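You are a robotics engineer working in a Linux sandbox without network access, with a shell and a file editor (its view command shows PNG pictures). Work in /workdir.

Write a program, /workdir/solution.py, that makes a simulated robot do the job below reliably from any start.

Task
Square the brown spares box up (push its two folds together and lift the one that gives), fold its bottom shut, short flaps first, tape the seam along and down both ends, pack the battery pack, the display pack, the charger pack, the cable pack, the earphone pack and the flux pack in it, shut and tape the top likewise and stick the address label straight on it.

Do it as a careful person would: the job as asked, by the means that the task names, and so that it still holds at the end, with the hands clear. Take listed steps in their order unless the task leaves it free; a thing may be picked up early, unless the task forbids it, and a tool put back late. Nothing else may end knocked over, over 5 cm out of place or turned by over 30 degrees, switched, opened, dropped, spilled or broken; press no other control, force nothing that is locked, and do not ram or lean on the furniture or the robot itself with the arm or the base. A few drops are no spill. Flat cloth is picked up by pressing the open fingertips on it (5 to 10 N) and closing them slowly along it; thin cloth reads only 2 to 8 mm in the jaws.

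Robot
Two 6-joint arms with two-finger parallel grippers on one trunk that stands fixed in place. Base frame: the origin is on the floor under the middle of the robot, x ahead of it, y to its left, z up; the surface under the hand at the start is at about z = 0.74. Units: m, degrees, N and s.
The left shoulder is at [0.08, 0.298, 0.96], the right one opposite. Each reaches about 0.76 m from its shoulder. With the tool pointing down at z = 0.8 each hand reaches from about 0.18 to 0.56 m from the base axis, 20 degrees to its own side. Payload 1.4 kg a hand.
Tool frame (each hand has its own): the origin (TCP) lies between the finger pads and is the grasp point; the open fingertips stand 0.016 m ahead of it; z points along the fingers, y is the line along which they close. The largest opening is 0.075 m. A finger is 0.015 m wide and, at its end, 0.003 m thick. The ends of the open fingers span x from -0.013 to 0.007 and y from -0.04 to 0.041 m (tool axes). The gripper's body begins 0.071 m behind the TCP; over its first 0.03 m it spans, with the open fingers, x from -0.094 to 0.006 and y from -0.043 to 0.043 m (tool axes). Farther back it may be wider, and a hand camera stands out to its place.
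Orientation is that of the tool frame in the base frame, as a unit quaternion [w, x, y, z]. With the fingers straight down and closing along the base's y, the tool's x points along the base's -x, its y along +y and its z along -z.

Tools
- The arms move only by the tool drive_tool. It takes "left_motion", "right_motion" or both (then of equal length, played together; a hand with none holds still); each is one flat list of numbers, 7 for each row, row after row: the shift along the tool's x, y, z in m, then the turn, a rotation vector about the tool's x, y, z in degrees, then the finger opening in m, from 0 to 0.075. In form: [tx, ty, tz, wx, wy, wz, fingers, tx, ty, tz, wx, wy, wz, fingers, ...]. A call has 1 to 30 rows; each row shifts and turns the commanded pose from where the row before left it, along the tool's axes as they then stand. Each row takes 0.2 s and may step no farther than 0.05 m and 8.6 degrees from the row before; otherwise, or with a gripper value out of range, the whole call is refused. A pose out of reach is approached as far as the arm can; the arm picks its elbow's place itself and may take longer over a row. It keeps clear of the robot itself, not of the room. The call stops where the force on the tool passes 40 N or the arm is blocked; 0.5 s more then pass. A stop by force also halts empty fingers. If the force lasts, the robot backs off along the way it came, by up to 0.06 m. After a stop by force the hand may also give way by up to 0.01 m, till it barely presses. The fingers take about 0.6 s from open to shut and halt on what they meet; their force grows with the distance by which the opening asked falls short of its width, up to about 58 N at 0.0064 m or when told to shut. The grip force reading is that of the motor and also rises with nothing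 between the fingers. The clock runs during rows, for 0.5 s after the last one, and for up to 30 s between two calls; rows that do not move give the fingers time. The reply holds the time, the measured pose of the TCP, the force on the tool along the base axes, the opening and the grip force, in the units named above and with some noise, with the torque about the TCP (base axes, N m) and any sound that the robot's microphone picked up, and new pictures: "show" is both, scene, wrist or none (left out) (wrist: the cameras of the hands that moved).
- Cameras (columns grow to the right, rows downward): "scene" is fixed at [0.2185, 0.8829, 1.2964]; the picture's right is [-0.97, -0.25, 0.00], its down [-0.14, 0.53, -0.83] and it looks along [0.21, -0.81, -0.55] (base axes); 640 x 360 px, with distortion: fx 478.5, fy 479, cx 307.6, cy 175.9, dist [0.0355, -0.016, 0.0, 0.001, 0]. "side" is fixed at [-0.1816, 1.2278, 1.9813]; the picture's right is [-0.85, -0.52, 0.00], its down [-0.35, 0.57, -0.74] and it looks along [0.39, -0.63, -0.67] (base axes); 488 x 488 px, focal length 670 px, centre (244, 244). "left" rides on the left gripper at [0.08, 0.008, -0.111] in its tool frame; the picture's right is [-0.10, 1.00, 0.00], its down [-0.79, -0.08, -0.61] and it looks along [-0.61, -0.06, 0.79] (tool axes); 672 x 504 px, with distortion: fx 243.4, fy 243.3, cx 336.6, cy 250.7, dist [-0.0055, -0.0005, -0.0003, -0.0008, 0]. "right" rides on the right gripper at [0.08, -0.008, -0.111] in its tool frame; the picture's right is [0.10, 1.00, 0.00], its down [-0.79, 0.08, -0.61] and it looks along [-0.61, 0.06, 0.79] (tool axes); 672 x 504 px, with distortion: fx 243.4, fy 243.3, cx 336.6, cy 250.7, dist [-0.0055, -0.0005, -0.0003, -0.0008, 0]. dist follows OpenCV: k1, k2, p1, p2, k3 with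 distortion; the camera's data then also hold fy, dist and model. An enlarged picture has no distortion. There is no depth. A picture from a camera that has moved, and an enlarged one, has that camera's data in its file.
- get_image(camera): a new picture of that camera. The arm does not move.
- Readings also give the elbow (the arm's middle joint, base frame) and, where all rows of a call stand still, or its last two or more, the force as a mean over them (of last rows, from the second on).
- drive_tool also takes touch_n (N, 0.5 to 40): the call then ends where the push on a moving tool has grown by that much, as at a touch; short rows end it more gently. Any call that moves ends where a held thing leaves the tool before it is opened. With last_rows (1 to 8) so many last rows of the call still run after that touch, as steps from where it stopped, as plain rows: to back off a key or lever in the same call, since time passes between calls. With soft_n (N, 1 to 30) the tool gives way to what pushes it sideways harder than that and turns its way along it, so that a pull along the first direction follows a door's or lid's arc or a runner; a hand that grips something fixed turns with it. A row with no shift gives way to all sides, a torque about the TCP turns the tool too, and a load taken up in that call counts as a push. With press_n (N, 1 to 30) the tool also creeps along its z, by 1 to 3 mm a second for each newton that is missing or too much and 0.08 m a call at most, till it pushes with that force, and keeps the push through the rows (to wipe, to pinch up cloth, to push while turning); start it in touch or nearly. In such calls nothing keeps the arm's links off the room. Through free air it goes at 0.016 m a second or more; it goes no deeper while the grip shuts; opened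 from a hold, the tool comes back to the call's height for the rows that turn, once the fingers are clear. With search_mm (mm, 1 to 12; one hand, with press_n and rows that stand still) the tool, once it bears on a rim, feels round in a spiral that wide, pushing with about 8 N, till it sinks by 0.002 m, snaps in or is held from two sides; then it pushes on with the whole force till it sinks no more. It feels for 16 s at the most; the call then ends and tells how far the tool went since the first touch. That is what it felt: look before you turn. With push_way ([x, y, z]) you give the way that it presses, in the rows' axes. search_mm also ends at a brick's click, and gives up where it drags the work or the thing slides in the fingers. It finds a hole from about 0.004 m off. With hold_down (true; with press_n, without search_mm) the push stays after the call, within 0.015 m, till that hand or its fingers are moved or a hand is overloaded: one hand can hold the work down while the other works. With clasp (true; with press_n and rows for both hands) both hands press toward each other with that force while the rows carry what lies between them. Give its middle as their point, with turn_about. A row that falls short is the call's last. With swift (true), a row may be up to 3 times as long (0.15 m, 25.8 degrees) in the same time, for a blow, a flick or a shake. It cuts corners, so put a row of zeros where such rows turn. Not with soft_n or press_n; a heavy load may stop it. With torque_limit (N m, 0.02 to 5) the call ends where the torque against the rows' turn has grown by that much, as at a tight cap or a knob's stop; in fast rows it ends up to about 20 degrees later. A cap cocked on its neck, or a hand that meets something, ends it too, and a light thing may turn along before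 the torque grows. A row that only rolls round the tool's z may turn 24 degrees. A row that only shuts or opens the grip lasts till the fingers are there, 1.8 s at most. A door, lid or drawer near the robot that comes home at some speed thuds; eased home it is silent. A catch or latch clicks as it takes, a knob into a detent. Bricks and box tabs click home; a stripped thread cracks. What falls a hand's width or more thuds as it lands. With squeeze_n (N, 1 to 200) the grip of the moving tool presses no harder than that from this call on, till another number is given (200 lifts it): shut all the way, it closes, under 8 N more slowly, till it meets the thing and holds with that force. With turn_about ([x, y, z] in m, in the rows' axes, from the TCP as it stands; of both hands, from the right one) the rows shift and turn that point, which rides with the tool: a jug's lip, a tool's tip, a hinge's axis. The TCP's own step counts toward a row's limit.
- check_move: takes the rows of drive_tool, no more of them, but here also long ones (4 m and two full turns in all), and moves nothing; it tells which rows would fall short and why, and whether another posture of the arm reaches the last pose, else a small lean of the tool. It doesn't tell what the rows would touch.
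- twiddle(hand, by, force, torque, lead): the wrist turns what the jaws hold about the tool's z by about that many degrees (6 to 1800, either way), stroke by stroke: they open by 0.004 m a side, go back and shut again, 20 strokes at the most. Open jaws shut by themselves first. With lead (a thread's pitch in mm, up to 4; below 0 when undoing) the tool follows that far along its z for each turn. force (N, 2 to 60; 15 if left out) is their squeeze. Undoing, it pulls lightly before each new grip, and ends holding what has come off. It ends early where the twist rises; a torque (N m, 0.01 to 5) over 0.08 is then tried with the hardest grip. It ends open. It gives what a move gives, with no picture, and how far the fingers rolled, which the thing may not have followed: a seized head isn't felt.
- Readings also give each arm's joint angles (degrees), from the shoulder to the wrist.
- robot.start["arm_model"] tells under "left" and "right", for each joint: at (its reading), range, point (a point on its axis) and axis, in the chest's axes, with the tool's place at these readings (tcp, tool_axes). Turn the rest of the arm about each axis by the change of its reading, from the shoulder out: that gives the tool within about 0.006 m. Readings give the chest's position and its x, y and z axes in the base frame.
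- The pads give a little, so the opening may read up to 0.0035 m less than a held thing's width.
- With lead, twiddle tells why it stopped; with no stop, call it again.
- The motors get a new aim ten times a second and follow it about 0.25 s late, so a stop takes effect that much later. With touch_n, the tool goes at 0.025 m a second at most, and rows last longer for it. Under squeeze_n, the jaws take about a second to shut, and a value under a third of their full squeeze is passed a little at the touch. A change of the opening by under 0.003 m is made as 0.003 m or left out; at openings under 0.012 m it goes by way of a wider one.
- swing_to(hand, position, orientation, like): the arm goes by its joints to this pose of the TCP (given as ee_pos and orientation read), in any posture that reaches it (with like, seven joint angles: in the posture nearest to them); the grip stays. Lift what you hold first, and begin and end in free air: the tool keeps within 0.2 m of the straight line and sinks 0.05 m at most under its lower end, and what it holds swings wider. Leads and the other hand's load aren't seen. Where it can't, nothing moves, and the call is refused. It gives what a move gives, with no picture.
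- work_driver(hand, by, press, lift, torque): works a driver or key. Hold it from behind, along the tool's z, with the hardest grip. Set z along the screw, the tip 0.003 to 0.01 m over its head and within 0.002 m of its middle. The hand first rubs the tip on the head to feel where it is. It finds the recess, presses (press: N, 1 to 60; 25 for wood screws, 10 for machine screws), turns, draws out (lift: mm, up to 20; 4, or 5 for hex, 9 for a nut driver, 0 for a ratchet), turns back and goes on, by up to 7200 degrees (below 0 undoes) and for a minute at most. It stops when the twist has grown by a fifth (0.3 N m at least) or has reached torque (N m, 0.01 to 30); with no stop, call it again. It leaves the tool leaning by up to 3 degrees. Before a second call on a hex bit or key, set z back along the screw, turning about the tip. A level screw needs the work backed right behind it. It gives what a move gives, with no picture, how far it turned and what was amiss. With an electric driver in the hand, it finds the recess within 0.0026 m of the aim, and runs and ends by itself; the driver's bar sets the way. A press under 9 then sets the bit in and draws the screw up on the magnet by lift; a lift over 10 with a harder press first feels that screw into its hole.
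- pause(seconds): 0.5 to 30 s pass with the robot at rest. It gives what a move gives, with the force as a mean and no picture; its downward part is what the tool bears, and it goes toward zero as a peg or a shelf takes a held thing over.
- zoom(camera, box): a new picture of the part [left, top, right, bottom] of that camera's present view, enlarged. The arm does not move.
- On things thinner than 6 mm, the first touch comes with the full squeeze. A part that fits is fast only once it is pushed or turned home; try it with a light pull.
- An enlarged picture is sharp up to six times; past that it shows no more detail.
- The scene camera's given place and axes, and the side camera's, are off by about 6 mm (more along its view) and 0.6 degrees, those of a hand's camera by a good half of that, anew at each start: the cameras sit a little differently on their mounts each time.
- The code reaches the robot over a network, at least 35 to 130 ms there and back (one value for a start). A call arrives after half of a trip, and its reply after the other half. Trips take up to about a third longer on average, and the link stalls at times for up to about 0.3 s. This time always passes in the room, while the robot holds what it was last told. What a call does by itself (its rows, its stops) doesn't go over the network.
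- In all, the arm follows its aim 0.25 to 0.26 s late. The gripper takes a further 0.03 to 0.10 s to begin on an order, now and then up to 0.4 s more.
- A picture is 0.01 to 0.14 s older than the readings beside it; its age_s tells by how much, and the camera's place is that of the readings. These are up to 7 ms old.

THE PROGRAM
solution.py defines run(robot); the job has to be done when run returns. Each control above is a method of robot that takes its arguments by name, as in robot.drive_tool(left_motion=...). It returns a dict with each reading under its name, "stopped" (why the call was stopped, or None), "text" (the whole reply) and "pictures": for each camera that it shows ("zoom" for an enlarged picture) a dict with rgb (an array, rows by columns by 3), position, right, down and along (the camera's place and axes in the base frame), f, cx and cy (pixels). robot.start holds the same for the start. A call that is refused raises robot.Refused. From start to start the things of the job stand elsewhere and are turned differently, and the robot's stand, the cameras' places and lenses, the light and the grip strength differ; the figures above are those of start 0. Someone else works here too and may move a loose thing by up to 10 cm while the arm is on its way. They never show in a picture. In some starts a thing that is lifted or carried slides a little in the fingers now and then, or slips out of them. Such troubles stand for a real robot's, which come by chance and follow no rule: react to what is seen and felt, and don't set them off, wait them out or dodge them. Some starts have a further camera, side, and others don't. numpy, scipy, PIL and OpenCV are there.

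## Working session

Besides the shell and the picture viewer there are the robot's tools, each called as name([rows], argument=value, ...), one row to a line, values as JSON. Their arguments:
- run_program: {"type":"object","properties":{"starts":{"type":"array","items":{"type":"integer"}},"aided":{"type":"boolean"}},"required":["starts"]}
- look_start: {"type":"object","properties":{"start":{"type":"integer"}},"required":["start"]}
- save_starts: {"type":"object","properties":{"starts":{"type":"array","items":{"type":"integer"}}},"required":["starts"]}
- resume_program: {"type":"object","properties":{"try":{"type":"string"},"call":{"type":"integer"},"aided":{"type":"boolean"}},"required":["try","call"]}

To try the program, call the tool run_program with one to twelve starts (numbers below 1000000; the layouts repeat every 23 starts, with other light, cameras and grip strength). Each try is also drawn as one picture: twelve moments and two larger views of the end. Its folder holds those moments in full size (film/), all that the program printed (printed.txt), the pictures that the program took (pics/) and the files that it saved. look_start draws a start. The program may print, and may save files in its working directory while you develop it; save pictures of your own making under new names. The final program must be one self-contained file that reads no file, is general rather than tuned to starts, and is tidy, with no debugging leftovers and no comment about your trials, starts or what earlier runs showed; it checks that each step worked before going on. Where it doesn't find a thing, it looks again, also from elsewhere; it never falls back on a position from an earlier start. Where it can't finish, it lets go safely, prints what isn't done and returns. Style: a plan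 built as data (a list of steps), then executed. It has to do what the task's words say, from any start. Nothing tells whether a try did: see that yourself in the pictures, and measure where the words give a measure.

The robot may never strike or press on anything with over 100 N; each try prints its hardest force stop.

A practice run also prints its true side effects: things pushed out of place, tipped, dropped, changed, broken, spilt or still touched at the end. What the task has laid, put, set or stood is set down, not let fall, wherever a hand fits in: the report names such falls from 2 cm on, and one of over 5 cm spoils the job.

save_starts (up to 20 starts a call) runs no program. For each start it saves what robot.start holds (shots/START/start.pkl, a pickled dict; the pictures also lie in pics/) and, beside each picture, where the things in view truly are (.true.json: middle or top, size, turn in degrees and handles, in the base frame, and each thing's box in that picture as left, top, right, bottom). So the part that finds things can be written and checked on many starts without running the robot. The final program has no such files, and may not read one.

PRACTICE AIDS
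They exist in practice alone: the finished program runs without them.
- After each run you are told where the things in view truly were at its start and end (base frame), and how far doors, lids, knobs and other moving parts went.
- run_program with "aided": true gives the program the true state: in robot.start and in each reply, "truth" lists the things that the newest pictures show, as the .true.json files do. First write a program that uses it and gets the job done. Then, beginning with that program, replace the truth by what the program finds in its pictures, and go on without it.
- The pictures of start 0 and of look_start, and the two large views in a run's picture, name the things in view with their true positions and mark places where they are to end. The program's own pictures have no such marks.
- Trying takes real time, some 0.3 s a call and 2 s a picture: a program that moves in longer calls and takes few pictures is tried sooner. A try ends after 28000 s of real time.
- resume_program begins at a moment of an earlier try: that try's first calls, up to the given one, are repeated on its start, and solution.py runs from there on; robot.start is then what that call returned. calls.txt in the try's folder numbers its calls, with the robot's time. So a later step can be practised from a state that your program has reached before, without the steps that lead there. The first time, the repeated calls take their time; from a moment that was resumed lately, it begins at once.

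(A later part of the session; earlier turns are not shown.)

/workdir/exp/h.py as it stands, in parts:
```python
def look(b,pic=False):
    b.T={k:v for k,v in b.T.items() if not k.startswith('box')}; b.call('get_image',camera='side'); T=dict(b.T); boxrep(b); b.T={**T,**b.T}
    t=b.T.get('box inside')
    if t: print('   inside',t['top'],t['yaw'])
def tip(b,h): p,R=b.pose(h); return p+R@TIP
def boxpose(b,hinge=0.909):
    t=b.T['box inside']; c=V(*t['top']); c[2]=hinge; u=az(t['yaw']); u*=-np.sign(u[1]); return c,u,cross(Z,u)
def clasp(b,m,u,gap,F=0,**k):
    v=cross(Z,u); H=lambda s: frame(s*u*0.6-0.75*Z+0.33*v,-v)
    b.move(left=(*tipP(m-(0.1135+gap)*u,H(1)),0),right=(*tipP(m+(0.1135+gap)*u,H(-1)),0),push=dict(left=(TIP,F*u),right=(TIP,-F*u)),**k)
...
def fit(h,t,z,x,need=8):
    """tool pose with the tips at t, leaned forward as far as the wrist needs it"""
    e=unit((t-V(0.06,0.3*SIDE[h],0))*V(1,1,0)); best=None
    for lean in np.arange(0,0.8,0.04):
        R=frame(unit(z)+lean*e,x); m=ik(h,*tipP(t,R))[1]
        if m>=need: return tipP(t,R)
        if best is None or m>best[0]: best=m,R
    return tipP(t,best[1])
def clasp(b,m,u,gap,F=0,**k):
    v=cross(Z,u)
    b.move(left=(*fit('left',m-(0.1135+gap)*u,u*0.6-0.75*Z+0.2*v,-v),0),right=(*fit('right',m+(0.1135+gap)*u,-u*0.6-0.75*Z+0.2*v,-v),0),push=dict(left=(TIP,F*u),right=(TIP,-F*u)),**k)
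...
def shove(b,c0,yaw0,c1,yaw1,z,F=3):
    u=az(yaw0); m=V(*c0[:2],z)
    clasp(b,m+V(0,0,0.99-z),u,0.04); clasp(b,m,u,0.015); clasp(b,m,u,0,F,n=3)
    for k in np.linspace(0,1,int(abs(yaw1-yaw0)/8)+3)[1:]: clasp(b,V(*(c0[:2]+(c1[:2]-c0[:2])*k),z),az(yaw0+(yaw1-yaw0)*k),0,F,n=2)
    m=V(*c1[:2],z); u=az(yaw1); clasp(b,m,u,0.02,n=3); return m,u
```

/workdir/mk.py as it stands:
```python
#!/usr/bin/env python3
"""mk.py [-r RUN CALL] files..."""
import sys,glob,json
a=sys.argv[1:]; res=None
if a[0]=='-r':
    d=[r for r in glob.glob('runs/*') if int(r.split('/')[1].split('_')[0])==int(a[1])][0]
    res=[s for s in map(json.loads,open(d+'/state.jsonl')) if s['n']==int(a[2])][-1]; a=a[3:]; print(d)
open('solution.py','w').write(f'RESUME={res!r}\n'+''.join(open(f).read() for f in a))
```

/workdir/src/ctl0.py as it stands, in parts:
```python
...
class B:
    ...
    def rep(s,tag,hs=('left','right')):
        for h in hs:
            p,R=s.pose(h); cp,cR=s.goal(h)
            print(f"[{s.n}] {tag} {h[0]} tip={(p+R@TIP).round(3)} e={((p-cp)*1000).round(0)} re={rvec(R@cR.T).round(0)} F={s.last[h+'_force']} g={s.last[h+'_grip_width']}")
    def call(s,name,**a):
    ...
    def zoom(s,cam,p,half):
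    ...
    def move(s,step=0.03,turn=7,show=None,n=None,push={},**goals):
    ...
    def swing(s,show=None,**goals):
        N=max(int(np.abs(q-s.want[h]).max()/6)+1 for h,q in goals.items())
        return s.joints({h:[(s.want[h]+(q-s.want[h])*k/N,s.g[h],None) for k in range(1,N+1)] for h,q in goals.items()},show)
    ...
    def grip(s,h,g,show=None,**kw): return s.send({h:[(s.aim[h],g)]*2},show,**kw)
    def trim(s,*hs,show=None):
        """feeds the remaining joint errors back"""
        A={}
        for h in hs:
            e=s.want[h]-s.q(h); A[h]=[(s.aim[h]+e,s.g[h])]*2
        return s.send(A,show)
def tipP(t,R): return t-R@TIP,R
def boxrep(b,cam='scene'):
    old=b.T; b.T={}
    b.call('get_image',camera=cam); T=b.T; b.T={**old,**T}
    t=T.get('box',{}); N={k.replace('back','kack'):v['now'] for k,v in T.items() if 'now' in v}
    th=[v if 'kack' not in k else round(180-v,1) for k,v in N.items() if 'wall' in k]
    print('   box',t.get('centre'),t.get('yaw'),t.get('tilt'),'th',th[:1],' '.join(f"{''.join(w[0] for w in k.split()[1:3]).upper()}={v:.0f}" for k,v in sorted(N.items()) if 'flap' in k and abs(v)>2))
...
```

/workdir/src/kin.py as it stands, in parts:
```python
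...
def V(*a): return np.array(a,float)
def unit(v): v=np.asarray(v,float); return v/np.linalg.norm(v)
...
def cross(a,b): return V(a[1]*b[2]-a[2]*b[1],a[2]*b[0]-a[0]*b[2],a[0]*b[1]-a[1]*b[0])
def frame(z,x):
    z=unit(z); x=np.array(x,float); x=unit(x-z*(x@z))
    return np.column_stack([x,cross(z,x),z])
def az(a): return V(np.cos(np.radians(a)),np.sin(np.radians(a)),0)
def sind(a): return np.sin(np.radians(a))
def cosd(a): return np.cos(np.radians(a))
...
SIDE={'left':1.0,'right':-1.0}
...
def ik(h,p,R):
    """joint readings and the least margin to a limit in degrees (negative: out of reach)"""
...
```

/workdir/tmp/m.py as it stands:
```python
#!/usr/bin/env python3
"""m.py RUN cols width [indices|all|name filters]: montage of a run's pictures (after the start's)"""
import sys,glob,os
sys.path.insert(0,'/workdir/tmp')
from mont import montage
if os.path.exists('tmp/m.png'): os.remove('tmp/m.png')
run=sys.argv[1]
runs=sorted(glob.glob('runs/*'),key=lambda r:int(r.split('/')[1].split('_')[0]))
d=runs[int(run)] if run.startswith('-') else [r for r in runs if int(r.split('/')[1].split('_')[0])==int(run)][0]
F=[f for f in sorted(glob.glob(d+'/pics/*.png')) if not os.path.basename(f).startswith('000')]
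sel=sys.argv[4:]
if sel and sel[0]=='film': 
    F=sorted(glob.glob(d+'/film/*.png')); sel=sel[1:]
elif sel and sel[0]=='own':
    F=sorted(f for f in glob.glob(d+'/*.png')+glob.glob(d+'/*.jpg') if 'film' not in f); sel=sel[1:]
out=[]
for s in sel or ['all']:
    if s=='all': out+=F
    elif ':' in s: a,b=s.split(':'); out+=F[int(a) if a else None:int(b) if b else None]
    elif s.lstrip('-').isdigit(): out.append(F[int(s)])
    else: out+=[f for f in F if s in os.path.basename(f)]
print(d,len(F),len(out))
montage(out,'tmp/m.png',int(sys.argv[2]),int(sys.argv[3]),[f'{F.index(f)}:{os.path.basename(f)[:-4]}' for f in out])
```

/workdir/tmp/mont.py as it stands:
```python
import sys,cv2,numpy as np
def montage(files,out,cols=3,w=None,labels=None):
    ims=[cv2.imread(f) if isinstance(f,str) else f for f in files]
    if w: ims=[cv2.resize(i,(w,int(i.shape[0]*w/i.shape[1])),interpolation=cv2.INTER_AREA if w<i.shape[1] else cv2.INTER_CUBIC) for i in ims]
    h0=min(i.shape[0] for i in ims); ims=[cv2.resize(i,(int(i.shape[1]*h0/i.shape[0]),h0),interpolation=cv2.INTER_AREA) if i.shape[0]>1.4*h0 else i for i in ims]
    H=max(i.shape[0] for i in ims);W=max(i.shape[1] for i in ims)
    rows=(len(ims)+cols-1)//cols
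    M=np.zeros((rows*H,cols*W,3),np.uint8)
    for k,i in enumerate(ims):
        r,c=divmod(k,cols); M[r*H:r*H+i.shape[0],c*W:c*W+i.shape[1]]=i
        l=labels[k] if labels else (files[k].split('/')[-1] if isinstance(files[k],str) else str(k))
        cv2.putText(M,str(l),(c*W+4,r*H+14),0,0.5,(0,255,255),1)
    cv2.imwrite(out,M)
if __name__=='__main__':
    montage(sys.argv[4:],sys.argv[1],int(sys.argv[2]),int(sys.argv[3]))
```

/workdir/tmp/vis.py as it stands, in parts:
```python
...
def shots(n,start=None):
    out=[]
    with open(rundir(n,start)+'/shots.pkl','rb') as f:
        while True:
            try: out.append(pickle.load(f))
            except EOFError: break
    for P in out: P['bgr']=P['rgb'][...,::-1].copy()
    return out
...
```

```bash
cd /workdir && cat >> exp/h.py <<'E'
def yawof(u): return np.degrees(np.arctan2(u[1],u[0]))
def home(b,*hs): b.move(**{h:(V(0.33,0.24*SIDE[h],1.0),frame(-Z+0.4*X,-X)) for h in hs})
def pick(b,t,off=0.008,depth=0.009):
    c=V(*t['centre']); top=c+Z*t['size'][2]/2; e=unit((c-V(0.06,0.3,0))*V(1,1,0)); best=None
    for lean in range(0,45,3):
        for k in (90,-90):
            x=az(t['yaw']+k); R=frame(-Z*cosd(lean)+x*np.sign(x@e)*sind(lean),x); p=tipP(top+off*x-depth*Z,R)[0]; m=min(ik('left',p+dz*Z,R)[1] for dz in(0,0.04))
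            if best is None or m>best[0]: best=m,p,R,lean
        if best[0]>5: break
    m,p,R,lean=best; print('pick',t['name'],round(m),lean); b.g['left']=0.07
    up=fit('left',p+0.2*Z,R[:,2],R[:,0]); b.swing(left=ik('left',*up)[0]); b.move(left=(p+0.035*Z,R)); b.move(left=(p,R),step=0.012); b.trim('left'); b.rep('at',['left'])
    b.grip('left',0,squeeze_n=14); b.move(left=(p+0.04*Z,R)); b.move(left=up); print('   held',b.last['left_grip_width'],b.last['left_grasp_force'])
def place(b,c,u,du,row,z,g):
    v=cross(Z,u); x=row*v; R=frame(-Z+0.16*x+0.0*u,x); t=V(*c[:2],0)+du*u; H='left'
    b.swing(left=ik(H,*fit(H,t+0.02*x+0.96*Z,R[:,2],x))[0]); b.move(left=fit(H,t+0.025*x+0.89*Z,R[:,2],x,4)); b.move(left=fit(H,t+0.04*x+0.85*Z,R[:,2],x,4),step=0.015); b.move(left=tipP(t+0.04*x+max(z,0.8)*Z,R),step=0.012); b.trim(H)
    b.move(left=tipP(t+0.04*x+z*Z,R),step=0.008); b.rep('low',[H]); b.zoom('scene',c,0.16)
    b.grip(H,g+0.006); b.move(left=fit(H,t+0.04*x+0.85*Z,R[:,2],x,4),step=0.02); b.move(left=fit(H,t+0.025*x+0.96*Z,R[:,2],x))
E
cat > exp/e32.py <<'E'
def run(robot):
    b=B(robot); c,u,v=boxpose(b,0.915); b.A=np.column_stack([u,v,Z])
    m=c-0.088*Z+0.010*v
    clasp(b,m,u,0.01); clasp(b,m,u,0,3.5,n=3); b.trim('left','right'); b.rep('clasp')
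    clasp(b,m+0.015*Z-0.02*v,u,0,3.5,n=2); clasp(b,m+0.075*Z,u,0,3.5,n=4); boxrep(b); b.call('pause',seconds=2); boxrep(b); b.call('pause',seconds=2); boxrep(b)
    m[2]=0.83; clasp(b,m,u,0,3.5,step=0.012); boxrep(b); clasp(b,m,u,0.02,n=3); look(b)
    c,u,v=boxpose(b,0.84); m,u=shove(b,c,yawof(u),V(0.42,0.0,0),-36,0.79); clasp(b,m+0.2*Z,u,0.04); home(b,'left','right'); look(b)
    c,u,v=boxpose(b,0.84)
    for name,du,row,z in (('battery',-0.029,1,0.768),('display',0.029,1,0.768),('charger',-0.027,-1,0.772),('cable',0,1,0.792),('earphone',0.028,-1,0.772),('flux',0,-1,0.807)):
        t=b.T[name+' pack']; pick(b,t); place(b,c,u,du,row,z,t['size'][0]); b.call('get_image',camera='left'); look(b); c,u,v=boxpose(b,0.84)
        t=b.T[name+' pack']; print('   ->',((V(*t['centre'])-c*V(1,1,0))@np.column_stack([u,v,Z])).round(3),t['yaw'],t['tilt'])
E
./mk.py -r 50 294 src/kin.py src/ctl0.py exp/h.py exp/e32.py
```

```text
runs/050_start12
```

resume_program(try="050_start12", call=294, aided=true)

```text
start 12: the program crashed; ended at 339 s after 15 calls; force stops 0; side effects: none; picture: runs/051_start12/film.png
truly, at the start (base frame, m): brown spares box middle [0.317, 0.166, 0.742], turned -85.0 degrees; battery pack middle [0.385, 0.516, 0.751], turned 157.0 degrees; brown spares box inside top [0.275, 0.163, 0.818], turned -85.0 degrees; display pack middle [0.605, 0.454, 0.752], turned -148.0 degrees; charger pack middle [0.411, 0.372, 0.758], turned 83.0 degrees; cable pack middle [0.555, 0.154, 0.754], turned -22.0 degrees; earphone pack middle [0.569, 0.302, 0.755], turned 152.0 degrees; flux pack middle [0.527, 0.069, 0.756], turned 2.0 degrees; address label middle [0.509, -0.354, 0.815], turned -93.0 degrees; brown spares box left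 bottom flap middle [0.232, 0.194, 0.748], turned to 0.0 degrees (shut 90.0, open 0.0); brown spares box left wall middle [0.314, 0.201, 0.748], turned to 2.0 degrees (shut 90.0, open 0.0); brown spares box front bottom flap middle [0.231, 0.159, 0.742], turned to 0.0 degrees (shut 90.0, open 0.0); brown spares box left top flap middle [0.396, 0.209, 0.748], turned to 0.0 degrees (shut 90.0, open 0.0); label feeder middle [0.535, -0.355, 0.777], turned -93.0 degrees; brown spares box front top flap middle [0.403, 0.174, 0.742], turned to 0.0 degrees (shut 90.0, open 0.0); red tape gun middle [0.489, -0.195, 0.769], turned 7.0 degrees
truly, at the end (base frame, m): brown spares box middle [0.526, 0.039, 0.827], turned -74.0 degrees; battery pack middle [0.385, 0.516, 0.751], turned 157.0 degrees; display pack middle [0.605, 0.454, 0.752], turned -148.0 degrees; charger pack middle [0.412, 0.375, 0.758], turned 83.0 degrees; cable pack middle [0.555, 0.154, 0.754], turned -22.0 degrees; earphone pack middle [0.569, 0.302, 0.755], turned 152.0 degrees; flux pack middle [0.529, 0.069, 0.756], turned 3.0 degrees; brown spares box right top flap middle [0.467, -0.097, 0.887], turned to 1.4 degrees (shut 90.0, open 0.0); brown spares box left top flap middle [0.404, 0.116, 0.887], turned to 1.5 degrees (shut 90.0, open 0.0); brown spares box right wall middle [0.487, -0.092, 0.807], turned to 87.5 degrees (shut 90.0, open 0.0); brown spares box left wall middle [0.424, 0.123, 0.807], turned to 87.5 degrees (shut 90.0, open 0.0); brown spares box right bottom flap middle [0.486, -0.053, 0.764], turned to 90.2 degrees (shut 90.0, open 0.0); brown spares box left bottom flap middle [0.447, 0.09, 0.766], turned to 90.9 degrees (shut 90.0, open 0.0); brown spares box back top flap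 middle [0.364, -0.015, 0.871], turned to 0.4 degrees (shut 90.0, open 0.0); brown spares box back wall middle [0.385, -0.009, 0.788], turned to 92.5 degrees (shut 90.0, open 0.0); brown spares box back bottom flap middle [0.432, 0.005, 0.751], turned to 90.2 degrees (shut 90.0, open 0.0)
truly, parts that move: brown spares box left bottom flap turns from 90 (shut) to 0 (open) degrees: 0 at the start, 0 to 93.9 on the way, 90.9 at the end; brown spares box left wall turns from 90 (shut) to 0 (open) degrees: 2 at the start, 2 to 87.5 on the way, 87.5 at the end; brown spares box front bottom flap turns from 90 (shut) to 0 (open) degrees: 0 at the start, 0 to 90.4 on the way, 90.3 at the end; brown spares box left top flap turns from 90 (shut) to 0 (open) degrees: 0 at the start, 0 to 4.4 on the way, 1.5 at the end; brown spares box front top flap turns from 90 (shut) to 0 (open) degrees: 0 at the start, 0 to 1.3 on the way, 0.8 at the end; brown spares box back bottom flap turns from 90 (shut) to 0 (open) degrees: 90.2 at the start, 90.2 to 90.2 on the way, 90.2 at the end; brown spares box back wall turns from 90 (shut) to 0 (open) degrees: 92.5 at the start, 92.5 to 92.5 on the way, 92.5 at the end; brown spares box back top flap turns from 90 (shut) to 0 (open) degrees: 1.4 at the start, 0.3 to 1.4 on the way, 0.4 at the end
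[297] clasp l tip=[0.401 0.116 0.83 ] e=[3. 0. 3.] re=[-0. -1.  0.] F=[-5.6, 6.5, 2.8] g=0.0
[297] clasp r tip=[ 0.463 -0.102  0.826] e=[-1. -0. -1.] re=[-0.  0. -0.] F=[4.8, -3.6, 0.1] g=0.0
   box [0.522, 0.037, 0.898] -74.0 121 th [87.5] FB=90 KB=90 LB=91
   box [0.525, 0.042, 0.826] -75.0 103 th [87.5] KB=90 LB=91 LT=4 RT=5
   box [0.525, 0.042, 0.826] -75.0 103 th [87.5] KB=90 LB=91 LT=4 RT=5
   box [0.526, 0.038, 0.827] -74.0 105 th [87.5] KB=90 LB=91
   box [0.526, 0.039, 0.827] -74.0 105 th [87.5] KB=90 LB=91 RB=90
Traceback (most recent call last):
  File "solution.py", line 314, in run
    c,u,v=boxpose(b,0.84); m,u=shove(b,c,yawof(u),V(0.42,0.0,0),-36,0.79); clasp(b,m+0.2*Z,u,0.04); home(b,'left','right'); look(b)
          ~~~~~~~^^^^^^^^
  File "solution.py", line 184, in boxpose
    t=b.T['box inside']; c=V(*t['top']); c[2]=hinge; u=az(t['yaw']); u*=-np.sign(u[1]); return c,u,cross(Z,u)
      ~~~^^^^^^^^^^^^^^
KeyError: 'box inside'
```

```bash
cd /workdir && tmp/m.py 51 3 520 scene
```

```text
runs/051_start12 7 6
```

View /workdir/tmp/m.png

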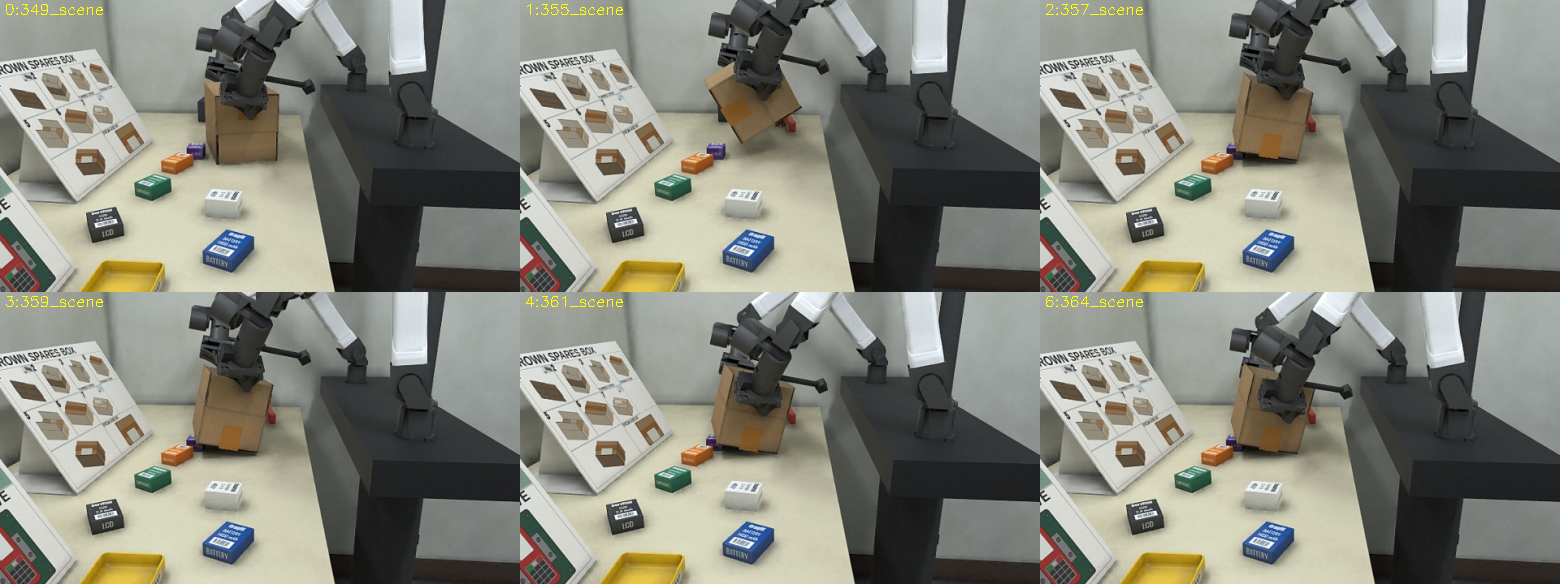

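```bash
cd /workdir && python3 - <<'E'
s=open('exp/e32.py').read()
a=s.index("    m=c-0.088*Z"); z=s.index("    c,u,v=boxpose(b,0.84); m,u=shove")
s=s[:a]+'''    m,u=shove(b,c,yawof(u),V(0.39,-0.02,0),-75,0.83); look(b); c,u,v=boxpose(b,0.915)
    m=c-0.1*Z+0.010*v
    clasp(b,m,u,0.01); clasp(b,m,u,0,5,n=3); b.trim('left','right'); b.rep('clasp')
    for z in (0.83,0.845,0.855,0.865,0.875,0.882):
        clasp(b,V(*m[:2],z)-0.005*v,u,0,5,n=3); b.call('pause',seconds=0.5); print(z,tip(b,'left')[2].round(3),end=''); boxrep(b)
    m[2]=0.84; clasp(b,m,u,0,5,step=0.012); boxrep(b); clasp(b,m,u,0.02,n=3); look(b)
'''+s[z:].replace("V(0.42,0.0,0),-36","V(0.41,-0.02,0),-36")
open('exp/e32.py','w').write(s)
E
./mk.py -r 50 294 src/kin.py src/ctl0.py exp/h.py exp/e32.py
```

```text
runs/050_start12
```

resume_program(try="050_start12", call=294, aided=true)

```text
start 12: the program crashed; ended at 373 s after 49 calls; force stops 0; side effects: none; picture: runs/052_start12/film.png
truly, at the start (base frame, m): brown spares box middle [0.317, 0.166, 0.742], turned -85.0 degrees; battery pack middle [0.385, 0.516, 0.751], turned 157.0 degrees; brown spares box inside top [0.275, 0.163, 0.818], turned -85.0 degrees; display pack middle [0.605, 0.454, 0.752], turned -148.0 degrees; charger pack middle [0.411, 0.372, 0.758], turned 83.0 degrees; cable pack middle [0.555, 0.154, 0.754], turned -22.0 degrees; earphone pack middle [0.569, 0.302, 0.755], turned 152.0 degrees; flux pack middle [0.527, 0.069, 0.756], turned 2.0 degrees; address label middle [0.509, -0.354, 0.815], turned -93.0 degrees; brown spares box left bottom flap middle [0.232, 0.194, 0.748], turned to 0.0 degrees (shut 90.0, open 0.0); brown spares box left wall middle [0.314, 0.201, 0.748],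 turned to 2.0 degrees (shut 90.0, open 0.0); brown spares box front bottom flap middle [0.231, 0.159, 0.742], turned to 0.0 degrees (shut 90.0, open 0.0); brown spares box left top flap middle [0.396, 0.209, 0.748], turned to 0.0 degrees (shut 90.0, open 0.0); label feeder middle [0.535, -0.355, 0.777], turned -93.0 degrees; brown spares box front top flap middle [0.403, 0.174, 0.742], turned to 0.0 degrees (shut 90.0, open 0.0); red tape gun middle [0.489, -0.195, 0.769], turned 7.0 degrees
truly, at the end (base frame, m): brown spares box middle [0.415, 0.017, 0.742], turned -68.0 degrees; battery pack middle [0.385, 0.516, 0.751], turned 157.0 degrees; brown spares box inside top [0.376, 0.001, 0.818], turned -68.0 degrees; display pack middle [0.605, 0.454, 0.752], turned -148.0 degrees; charger pack middle [0.412, 0.375, 0.758], turned 83.0 degrees; cable pack middle [0.555, 0.154, 0.754], turned -22.0 degrees; earphone pack middle [0.569, 0.302, 0.755], turned 152.0 degrees; flux pack middle [0.545, 0.082, 0.756], turned 22.0 degrees; address label middle [0.509, -0.354, 0.815], turned -93.0 degrees; brown spares box left wall middle [0.374, 0.118, 0.819], turned to 87.5 degrees (shut 90.0, open 0.0); brown spares box left top flap middle [0.45, 0.148, 0.819], turned to 1.3 degrees (shut 90.0, open 0.0); red tape gun middle [0.377, -0.29, 0.769], turned -79.0 degrees; brown spares box left bottom flap middle [0.348, 0.066, 0.817], turned to 91.9 degrees (shut 90.0, open 0.0); brown spares box right bottom flap middle [0.404, -0.071, 0.82], turned to 90.5 degrees (shut 90.0, open 0.0); brown spares box back wall middle [0.417, 0.011, 0.895], turned to 92.5 degrees (shut 90.0, open 0.0); brown spares box right wall middle [0.459, -0.089, 0.819], turned to 87.5 degrees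 (shut 90.0, open 0.0)
truly, parts that move: brown spares box left bottom flap turns from 90 (shut) to 0 (open) degrees: 0 at the start, 0 to 93.8 on the way, 91.9 at the end; brown spares box left wall turns from 90 (shut) to 0 (open) degrees: 2 at the start, 2 to 87.5 on the way, 87.5 at the end; brown spares box front bottom flap turns from 90 (shut) to 0 (open) degrees: 0 at the start, 0 to 90.4 on the way, 90.3 at the end; brown spares box left top flap turns from 90 (shut) to 0 (open) degrees: 0 at the start, 0 to 1.3 on the way, 1.3 at the end; brown spares box front top flap turns from 90 (shut) to 0 (open) degrees: 0 at the start, 0 to 0 on the way, 0 at the end; brown spares box right wall turns from 90 (shut) to 0 (open) degrees: 87.5 at the start, 87.5 to 87.5 on the way, 87.5 at the end; brown spares box right bottom flap turns from 90 (shut) to 0 (open) degrees: 92.4 at the start, 90.5 to 92.4 on the way, 90.5 at the end; brown spares box right top flap turns from 90 (shut) to 0 (open) degrees: -0 at the start, -0 to 2.3 on the way, 1.4 at the end
   box [0.316, -0.037, 0.864] -74.0 90 th [87.5] FB=90 LB=94 RB=92
   inside [0.39, -0.016, 0.906] -74.0
[305] clasp l tip=[0.373 0.096 0.818] e=[4. 0. 3.] re=[-0. -1.  0.] F=[-5.6, 7.5, 3.8] g=0.0
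[305] clasp r tip=[ 0.43  -0.122  0.817] e=[-1.  1.  2.] re=[ 0.  1. -0.] F=[3.3, -6.1, 1.7] g=0.0
0.83 0.832   box [0.301, -0.037, 0.865] -74.0 84 th [87.5] LB=94 RB=92
0.845 0.846   box [0.294, -0.039, 0.856] -74.0 69 th [87.5] LB=94 RB=92
0.855 0.857   box [0.293, -0.039, 0.843] -74.0 55 th [87.5] LB=94 RB=92
0.865 0.866   box [0.333, -0.028, 0.78] -77.0 3 th [87.5] LB=92 RB=91
0.875 0.876   box [0.342, -0.025, 0.785] -77.0 5 th [87.5] LB=92 RB=91
0.882 0.883   box [0.347, -0.023, 0.788] -77.0 8 th [87.5] LB=92 RB=91
   box [0.324, -0.031, 0.777] -76.0 17 th [87.5] LB=92 RB=91 RT=2
   box [0.329, -0.032, 0.763] -78.0 11 th [87.5] LB=92 RB=91
   inside [0.285, -0.026, 0.838] -78.0
   box [0.415, 0.017, 0.742] -68.0 0 th [87.5] KB=90 LB=92 RB=90
Traceback (most recent call last):
  File "solution.py", line 317, in run
    c,u,v=boxpose(b,0.84)
          ~~~~~~~^^^^^^^^
  File "solution.py", line 184, in boxpose
    t=b.T['box inside']; c=V(*t['top']); c[2]=hinge; u=az(t['yaw']); u*=-np.sign(u[1]); return c,u,cross(Z,u)
      ~~~^^^^^^^^^^^^^^
KeyError: 'box inside'
```

```bash
cd /workdir && python3 - <<'E'
exec(open('tmp/vis.py').read())
S=shots(52)
ims=[cv2.resize(P['bgr'][0:220,180:430],None,fx=1.5,fy=1.5,interpolation=cv2.INTER_CUBIC) for P in S if P['cam']=='scene']
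ims=ims[1:9]
while len(ims)%4: ims.append(ims[0]*0)
cv2.imwrite('tmp/m.png',np.vstack([np.hstack(ims[i:i+4]) for i in range(0,len(ims),4)]))
E
cat >> tmp/vis.py <<'E'
def strip(run,cam='scene',box=(180,0,430,220),sel=slice(None),cols=4,f=1.5,start=None):
    ims=[]
    for P in [P for P in shots(run,start) if P['cam']==cam and 'dist' in P][sel]:
        im=cv2.resize(P['bgr'][box[1]:box[3],box[0]:box[2]],None,fx=f,fy=f,interpolation=cv2.INTER_CUBIC); cv2.putText(im,str(P['n']),(3,14),0,0.5,(0,255,255)); ims.append(im)
    while len(ims)%cols: ims.append(ims[0]*0)
    cv2.imwrite('/workdir/tmp/m.png',np.vstack([np.hstack(ims[i:i+cols]) for i in range(0,len(ims),cols)]))
E
```

```text
(no output)
```

View /workdir/tmp/m.png

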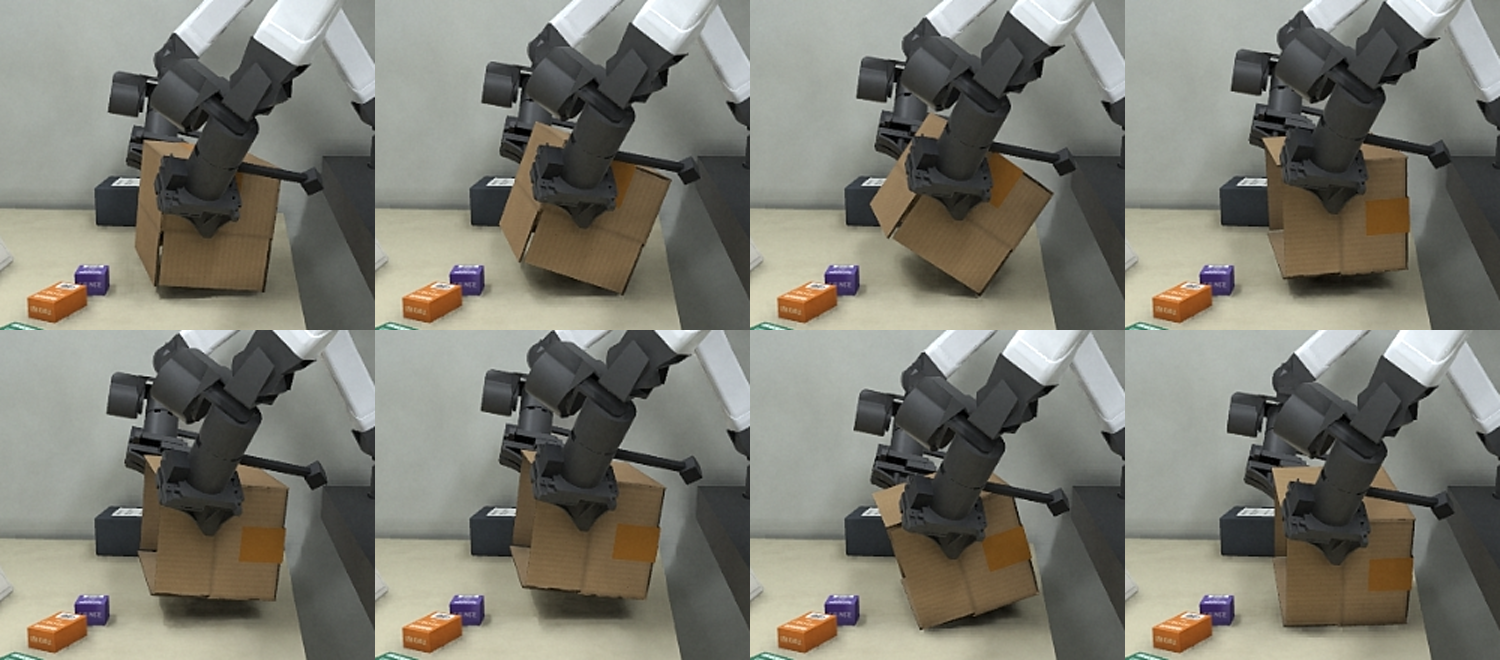

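```bash
cd /workdir
python3 - <<'E'
import json
for l in open('/workdir/runs/052_start12/state.jsonl'):
    s=json.loads(l); t=s['T'].get('box')
    if t and t['tilt']==0 and t['centre'][2]<0.75: print(s['n'],t['centre'],t['yaw']); break
s=open('/workdir/exp/e32.py').read()
a=s.index("    b=B(robot)"); z=s.index("    c,u,v=boxpose(b,0.84); m,u=shove")
s=s[:a]+'''    b=B(robot); t=b.T['box']; u=az(t['yaw']); v=cross(Z,u); b.A=np.column_stack([u,v,Z])
    c=V(*t['centre']); m,u=shove(b,c,t['yaw'],V(0.36,-0.02,0),-75,0.8); look(b); t=b.T['box']; u=az(t['yaw']); v=cross(Z,u)
    m=V(*t['centre'][:2],0.74+0.062)+0.035*v
    clasp(b,m,u,0.01); clasp(b,m,u,0,3.5,n=3); b.trim('left','right'); b.rep('clasp')
    for z in (0.82,0.835,0.848,0.856):
        clasp(b,V(*m[:2],z),u,0,3.5,n=3); b.call('pause',seconds=0.5); print(z,tip(b,'left')[2].round(3),end=''); boxrep(b)
    m[2]=0.826; clasp(b,m,u,0,3.5,step=0.008); boxrep(b); clasp(b,m,u,0.02,n=3); look(b)
'''+s[z:]
open('/workdir/exp/e32.py','w').write(s)
E
```

```text
331 [0.335, -0.015, 0.742] -85.0
```

```bash
cd /workdir && ./mk.py -r 52 331 src/kin.py src/ctl0.py exp/h.py exp/e32.py && sed -n '326,334p' runs/052_start12/calls.txt
```

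```text
runs/052_start12
326 353.5 s drive_tool
327 353.6 s get_image
328 353.7 s get_image
329 355.9 s drive_tool
330 358.0 s drive_tool
331 359.2 s drive_tool
332 360.2 s drive_tool
333 361.2 s drive_tool
334 362.2 s drive_tool
```

resume_program(try="052_start12", call=331, aided=true)

```text
start 12: the program crashed; ended at 385 s after 29 calls; force stops 0; side effects: none; picture: runs/053_start12/film.png
truly, at the start (base frame, m): brown spares box middle [0.317, 0.166, 0.742], turned -85.0 degrees; battery pack middle [0.385, 0.516, 0.751], turned 157.0 degrees; brown spares box inside top [0.275, 0.163, 0.818], turned -85.0 degrees; display pack middle [0.605, 0.454, 0.752], turned -148.0 degrees; charger pack middle [0.411, 0.372, 0.758], turned 83.0 degrees; cable pack middle [0.555, 0.154, 0.754], turned -22.0 degrees; earphone pack middle [0.569, 0.302, 0.755], turned 152.0 degrees; flux pack middle [0.527, 0.069, 0.756], turned 2.0 degrees; address label middle [0.509, -0.354, 0.815], turned -93.0 degrees; brown spares box left bottom flap middle [0.232, 0.194, 0.748], turned to 0.0 degrees (shut 90.0, open 0.0); brown spares box left wall middle [0.314, 0.201, 0.748], turned to 2.0 degrees (shut 90.0, open 0.0); brown spares box front bottom flap middle [0.231, 0.159, 0.742], turned to 0.0 degrees (shut 90.0, open 0.0); brown spares box left top flap middle [0.396, 0.209, 0.748], turned to 0.0 degrees (shut 90.0, open 0.0); label feeder middle [0.535, -0.355, 0.777], turned -93.0 degrees; brown spares box front top flap middle [0.403, 0.174, 0.742], turned to 0.0 degrees (shut 90.0, open 0.0); red tape gun middle [0.489, -0.195, 0.769], turned 7.0 degrees
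truly, at the end (base frame, m): brown spares box middle [0.455, 0.004, 0.79], turned -78.0 degrees; battery pack middle [0.385, 0.516, 0.751], turned 157.0 degrees; display pack middle [0.605, 0.454, 0.752], turned -148.0 degrees; charger pack middle [0.412, 0.375, 0.758], turned 83.0 degrees; cable pack middle [0.555, 0.154, 0.754], turned -22.0 degrees; earphone pack middle [0.569, 0.302, 0.755], turned 152.0 degrees; flux pack middle [0.527, 0.069, 0.756], turned 2.0 degrees; address label middle [0.509, -0.354, 0.815], turned -93.0 degrees; brown spares box right top flap middle [0.403, -0.123, 0.872], turned to 1.3 degrees (shut 90.0, open 0.0); brown spares box left top flap middle [0.358, 0.094, 0.872], turned to 1.3 degrees (shut 90.0, open 0.0); brown spares box right wall middle [0.403, -0.124, 0.79], turned to 87.5 degrees (shut 90.0, open 0.0); brown spares box left wall middle [0.358, 0.095, 0.79], turned to 87.5 degrees (shut 90.0, open 0.0); brown spares box right bottom flap middle [0.394, -0.087, 0.746], turned to 90.0 degrees (shut 90.0, open 0.0); brown spares box left bottom flap middle [0.367, 0.058, 0.746], turned to 90.5 degrees (shut 90.0, open 0.0); brown spares box front top flap middle [0.454, 0.004, 0.876], turned to 1.0 degrees (shut 90.0, open 0.0); brown spares box back top flap middle [0.306, -0.033, 0.876], turned to 0.4 degrees (shut 90.0, open 0.0)
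truly, parts that move: brown spares box left bottom flap turns from 90 (shut) to 0 (open) degrees: 0 at the start, 0 to 93.8 on the way, 90.5 at the end; brown spares box left wall turns from 90 (shut) to 0 (open) degrees: 2 at the start, 2 to 87.5 on the way, 87.5 at the end; brown spares box front bottom flap turns from 90 (shut) to 0 (open) degrees: 0 at the start, 0 to 90.4 on the way, 90.3 at the end; brown spares box left top flap turns from 90 (shut) to 0 (open) degrees: 0 at the start, 0 to 1.3 on the way, 1.3 at the end; brown spares box front top flap turns from 90 (shut) to 0 (open) degrees: 0 at the start, 0 to 1 on the way, 1 at the end; brown spares box right wall turns from 90 (shut) to 0 (open) degrees: 87.5 at the start, 87.5 to 87.5 on the way, 87.5 at the end; brown spares box right bottom flap turns from 90 (shut) to 0 (open) degrees: 92.4 at the start, 90 to 92.4 on the way, 90 at the end; brown spares box right top flap turns from 90 (shut) to 0 (open) degrees: -0 at the start, -0 to 2.3 on the way, 1.3 at the end
   box [0.366, -0.016, 0.742] -79.0 0 th [87.5] FB=90 LB=92 RB=91
   inside [0.324, -0.024, 0.818] -79.0
[343] clasp l tip=[0.38  0.102 0.801] e=[ 1.  0. -1.] re=[-0.  0.  0.] F=[-5.0, 5.6, 2.2] g=0.0
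[343] clasp r tip=[ 0.422 -0.121  0.804] e=[-0. -0.  2.] re=[ 0.  0. -0.] F=[2.8, -3.7, 0.2] g=0.0
0.82 0.824   box [0.374, -0.009, 0.755] -79.0 12 th [87.5] LB=92 RB=91
0.835 0.84   box [0.392, -0.005, 0.768] -79.0 29 th [87.5] LB=92 RB=91
0.848 0.854   box [0.456, 0.002, 0.836] -81.0 109 th [87.5] FB=90 LB=91 RB=90
0.856 0.86   box [0.456, 0.002, 0.851] -81.0 115 th [87.5] FB=90 LB=91 RB=90
   box [0.455, 0.004, 0.8] -79.0 93 th [87.5] FB=90 LB=91 RB=90
   box [0.455, 0.004, 0.79] -78.0 90 th [87.5] LB=90 RB=90
Traceback (most recent call last):
  File "solution.py", line 316, in run
    c,u,v=boxpose(b,0.84); m,u=shove(b,c,yawof(u),V(0.41,-0.02,0),-36,0.79); clasp(b,m+0.2*Z,u,0.04); home(b,'left','right'); look(b)
          ~~~~~~~^^^^^^^^
  File "solution.py", line 184, in boxpose
    t=b.T['box inside']; c=V(*t['top']); c[2]=hinge; u=az(t['yaw']); u*=-np.sign(u[1]); return c,u,cross(Z,u)
      ~~~^^^^^^^^^^^^^^
KeyError: 'box inside'
```

```bash
cd /workdir && cat >> exp/h.py <<'E'
def boxpose(b,hinge=0.909):
    t=b.T['box']; u=az(t['yaw']); u*=-np.sign(u[1]); v=cross(Z,u); f=V(*t['centre'])
    o=[V(*b.T[k]['centre']) for k in('box left wall','box back wall','box right wall') if k in b.T][0]
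    c=f+0.0755*v*np.sign((o-f)@v); c[2]=hinge; return c,u,v
E
python3 - <<'E'
s=open('/workdir/exp/e32.py').read()
a=s.index("    b=B(robot)"); z=s.index("    c,u,v=boxpose(b,0.84); m,u=shove")
open('/workdir/exp/e33.py','w').write(s[:a]+"    b=B(robot)\n"+s[z:])
E
./mk.py -r 53 360 src/kin.py src/ctl0.py exp/h.py exp/e33.py
```

```text
runs/053_start12
```

resume_program(try="053_start12", call=360, aided=true)

```text
start 12: the program ran to its end; ended at 604 s after 139 calls; force stops 0; side effects: none; picture: runs/054_start12/film.png
truly, at the start (base frame, m): brown spares box middle [0.317, 0.166, 0.742], turned -85.0 degrees; battery pack middle [0.385, 0.516, 0.751], turned 157.0 degrees; brown spares box inside top [0.275, 0.163, 0.818], turned -85.0 degrees; display pack middle [0.605, 0.454, 0.752], turned -148.0 degrees; charger pack middle [0.411, 0.372, 0.758], turned 83.0 degrees; cable pack middle [0.555, 0.154, 0.754], turned -22.0 degrees; earphone pack middle [0.569, 0.302, 0.755], turned 152.0 degrees; flux pack middle [0.527, 0.069, 0.756], turned 2.0 degrees; address label middle [0.509, -0.354, 0.815], turned -93.0 degrees; brown spares box left bottom flap middle [0.232, 0.194, 0.748], turned to 0.0 degrees (shut 90.0, open 0.0); brown spares box left wall middle [0.314, 0.201, 0.748], turned to 2.0 degrees (shut 90.0, open 0.0); brown spares box front bottom flap middle [0.231, 0.159, 0.742], turned to 0.0 degrees (shut 90.0, open 0.0); brown spares box left top flap middle [0.396, 0.209, 0.748], turned to 0.0 degrees (shut 90.0, open 0.0); label feeder middle [0.535, -0.355, 0.777], turned -93.0 degrees; brown spares box front top flap middle [0.403, 0.174, 0.742], turned to 0.0 degrees (shut 90.0, open 0.0); red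 tape gun middle [0.489, -0.195, 0.769], turned 7.0 degrees
truly, at the end (base frame, m): brown spares box middle [0.455, 0.042, 0.79], turned -39.0 degrees; battery pack middle [0.409, 0.024, 0.757], turned -36.0 degrees; display pack middle [0.445, -0.018, 0.758], turned -40.0 degrees; charger pack middle [0.367, -0.027, 0.775], turned 140.0 degrees; cable pack middle [0.427, 0.016, 0.783], turned -39.0 degrees; earphone pack middle [0.405, -0.061, 0.773], turned 137.0 degrees; flux pack middle [0.466, 0.128, 0.756], turned 4.0 degrees; address label middle [0.509, -0.354, 0.815], turned -93.0 degrees; brown spares box back top flap middle [0.363, -0.08, 0.876], turned to 0.4 degrees (shut 90.0, open 0.0); brown spares box front top flap middle [0.454, 0.042, 0.876], turned to 1.4 degrees (shut 90.0, open 0.0); brown spares box left top flap middle [0.323, 0.051, 0.872], turned to 1.2 degrees (shut 90.0, open 0.0); brown spares box right top flap middle [0.495, -0.089, 0.872], turned to 1.3 degrees (shut 90.0, open 0.0); brown spares box back wall middle [0.363, -0.08, 0.79], turned to 92.5 degrees (shut 90.0, open 0.0); brown spares box left wall middle [0.322, 0.052, 0.79], turned to 87.5 degrees (shut 90.0, open 0.0); brown spares box right wall middle [0.495, -0.09, 0.79], turned to 87.5 degrees (shut 90.0, open 0.0); brown spares box back bottom flap middle [0.387, -0.051, 0.742], turned to 90.0 degrees (shut 90.0, open 0.0)
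truly, parts that move: brown spares box left bottom flap turns from 90 (shut) to 0 (open) degrees: 0 at the start, 0 to 92 on the way, 89.8 at the end; brown spares box left wall turns from 90 (shut) to 0 (open) degrees: 2 at the start, 2 to 87.5 on the way, 87.5 at the end; brown spares box front bottom flap turns from 90 (shut) to 0 (open) degrees: 0 at the start, 0 to 90.3 on the way, 90.2 at the end; brown spares box left top flap turns from 90 (shut) to 0 (open) degrees: 0 at the start, 0 to 1.3 on the way, 1.2 at the end; brown spares box front top flap turns from 90 (shut) to 0 (open) degrees: 0 at the start, 0 to 2.4 on the way, 1.4 at the end; brown spares box right wall turns from 90 (shut) to 0 (open) degrees: 87.5 at the start, 87.5 to 87.5 on the way, 87.5 at the end; brown spares box right bottom flap turns from 90 (shut) to 0 (open) degrees: 90.9 at the start, 89.9 to 90.9 on the way, 89.9 at the end; brown spares box right top flap turns from 90 (shut) to 0 (open) degrees: 1.3 at the start, 1.3 to 1.3 on the way, 1.3 at the end
   box [0.454, 0.043, 0.79] -39.0 90 th [87.5] 
pick battery pack 38 0
[379] at l tip=[0.384 0.507 0.753] e=[ 2. -2. -0.] re=[-0. -1. -0.] F=[-1.0, -0.3, 1.7] g=0.0703
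   held 0.0496 14.2
[389] low l tip=[0.408 0.034 0.775] e=[-2.  0.  7.] re=[-0. -0. -0.] F=[-0.7, -0.8, 2.1] g=0.0496
   box [0.454, 0.043, 0.79] -39.0 90 th [87.5] LB=90
   inside [0.406, -0.017, 0.748] -39.0
   -> [-0.025  0.031  0.757] -38.0 6
pick display pack -8 39
   REACH left 5 6 -8 [-30.  83.  24.  72.  51.  92.]
   REACH left 2 3 -8 [-30.  87.  24.  68.  51.  92.]
[401] at l tip=[0.6   0.441 0.751] e=[-2. -2. -5.] re=[-0.  0. -0.] F=[-4.5, -2.4, 2.4] g=0.0696
   REACH left 1 2 -8 [-30.  83.  24.  72.  51.  92.]
   held 0.049 11.8
[412] low l tip=[ 0.454 -0.004  0.777] e=[-0. -1.  9.] re=[-1. -1. -0.] F=[-0.6, -1.2, 1.1] g=0.049
   box [0.454, 0.043, 0.79] -39.0 90 th [87.5] 
   inside [0.406, -0.017, 0.748] -39.0
   -> [0.031 0.022 0.759] -40.0 6
pick charger pack 39 0
[423] at l tip=[0.402 0.377 0.765] e=[-2.  1. -2.] re=[ 0.  0. -0.] F=[-1.7, -0.6, 1.3] g=0.0701
   held 0.0451 11.3
[432] low l tip=[ 0.357 -0.034  0.792] e=[-3. -4. 20.] re=[-2.  1.  0.] F=[-0.7, -1.4, 7.0] g=0.0454
   box [0.454, 0.043, 0.79] -39.0 90 th [87.5] LB=90
   -> [-0.024 -0.034  0.775] 140.0 24
pick cable pack 11 0
[443] at l tip=[0.558 0.162 0.758] e=[-0.  1. -1.] re=[ 0. -0.  0.] F=[-1.2, 1.2, 0.8] g=0.0703
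   held 0.0409 12.7
[452] low l tip=[0.429 0.018 0.799] e=[-3.  3.  7.] re=[0. 0. 0.] F=[-4.9, 4.4, -0.3] g=0.0409
   box [0.454, 0.043, 0.79] -39.0 90 th [87.5] 
   inside [0.406, -0.017, 0.748] -39.0
   -> [-0.003  0.036  0.783] -42.0 2
pick earphone pack 11 6
[463] at l tip=[0.566 0.294 0.761] e=[ 1. -1.  0.] re=[-0. -0. -0.] F=[-1.2, -0.3, 1.2] g=0.0701
   held 0.0469 11.8
[472] low l tip=[ 0.401 -0.066  0.795] e=[-3. -1. 23.] re=[-1.  0.  0.] F=[1.3, -1.4, 9.2] g=0.0469
   box [0.454, 0.043, 0.79] -39.0 90 th [87.5] KB=90
   -> [ 0.027 -0.036  0.773] 137.0 31
pick flux pack 5 6
[483] at l tip=[0.531 0.05  0.779] e=[  4. -10.  15.] re=[-4. -1. -1.] F=[-7.0, 3.7, 7.5] g=0.0699
   held 0.0 32.3
[492] low l tip=[ 0.378 -0.044  0.807] e=[-3.  2.  0.] re=[0. 1. 0.] F=[0.0, 0.9, -1.2] g=0.0
   box [0.455, 0.042, 0.79] -39.0 90 th [87.5] KB=90
   -> [-0.046  0.149  0.756] 4.0 0
```

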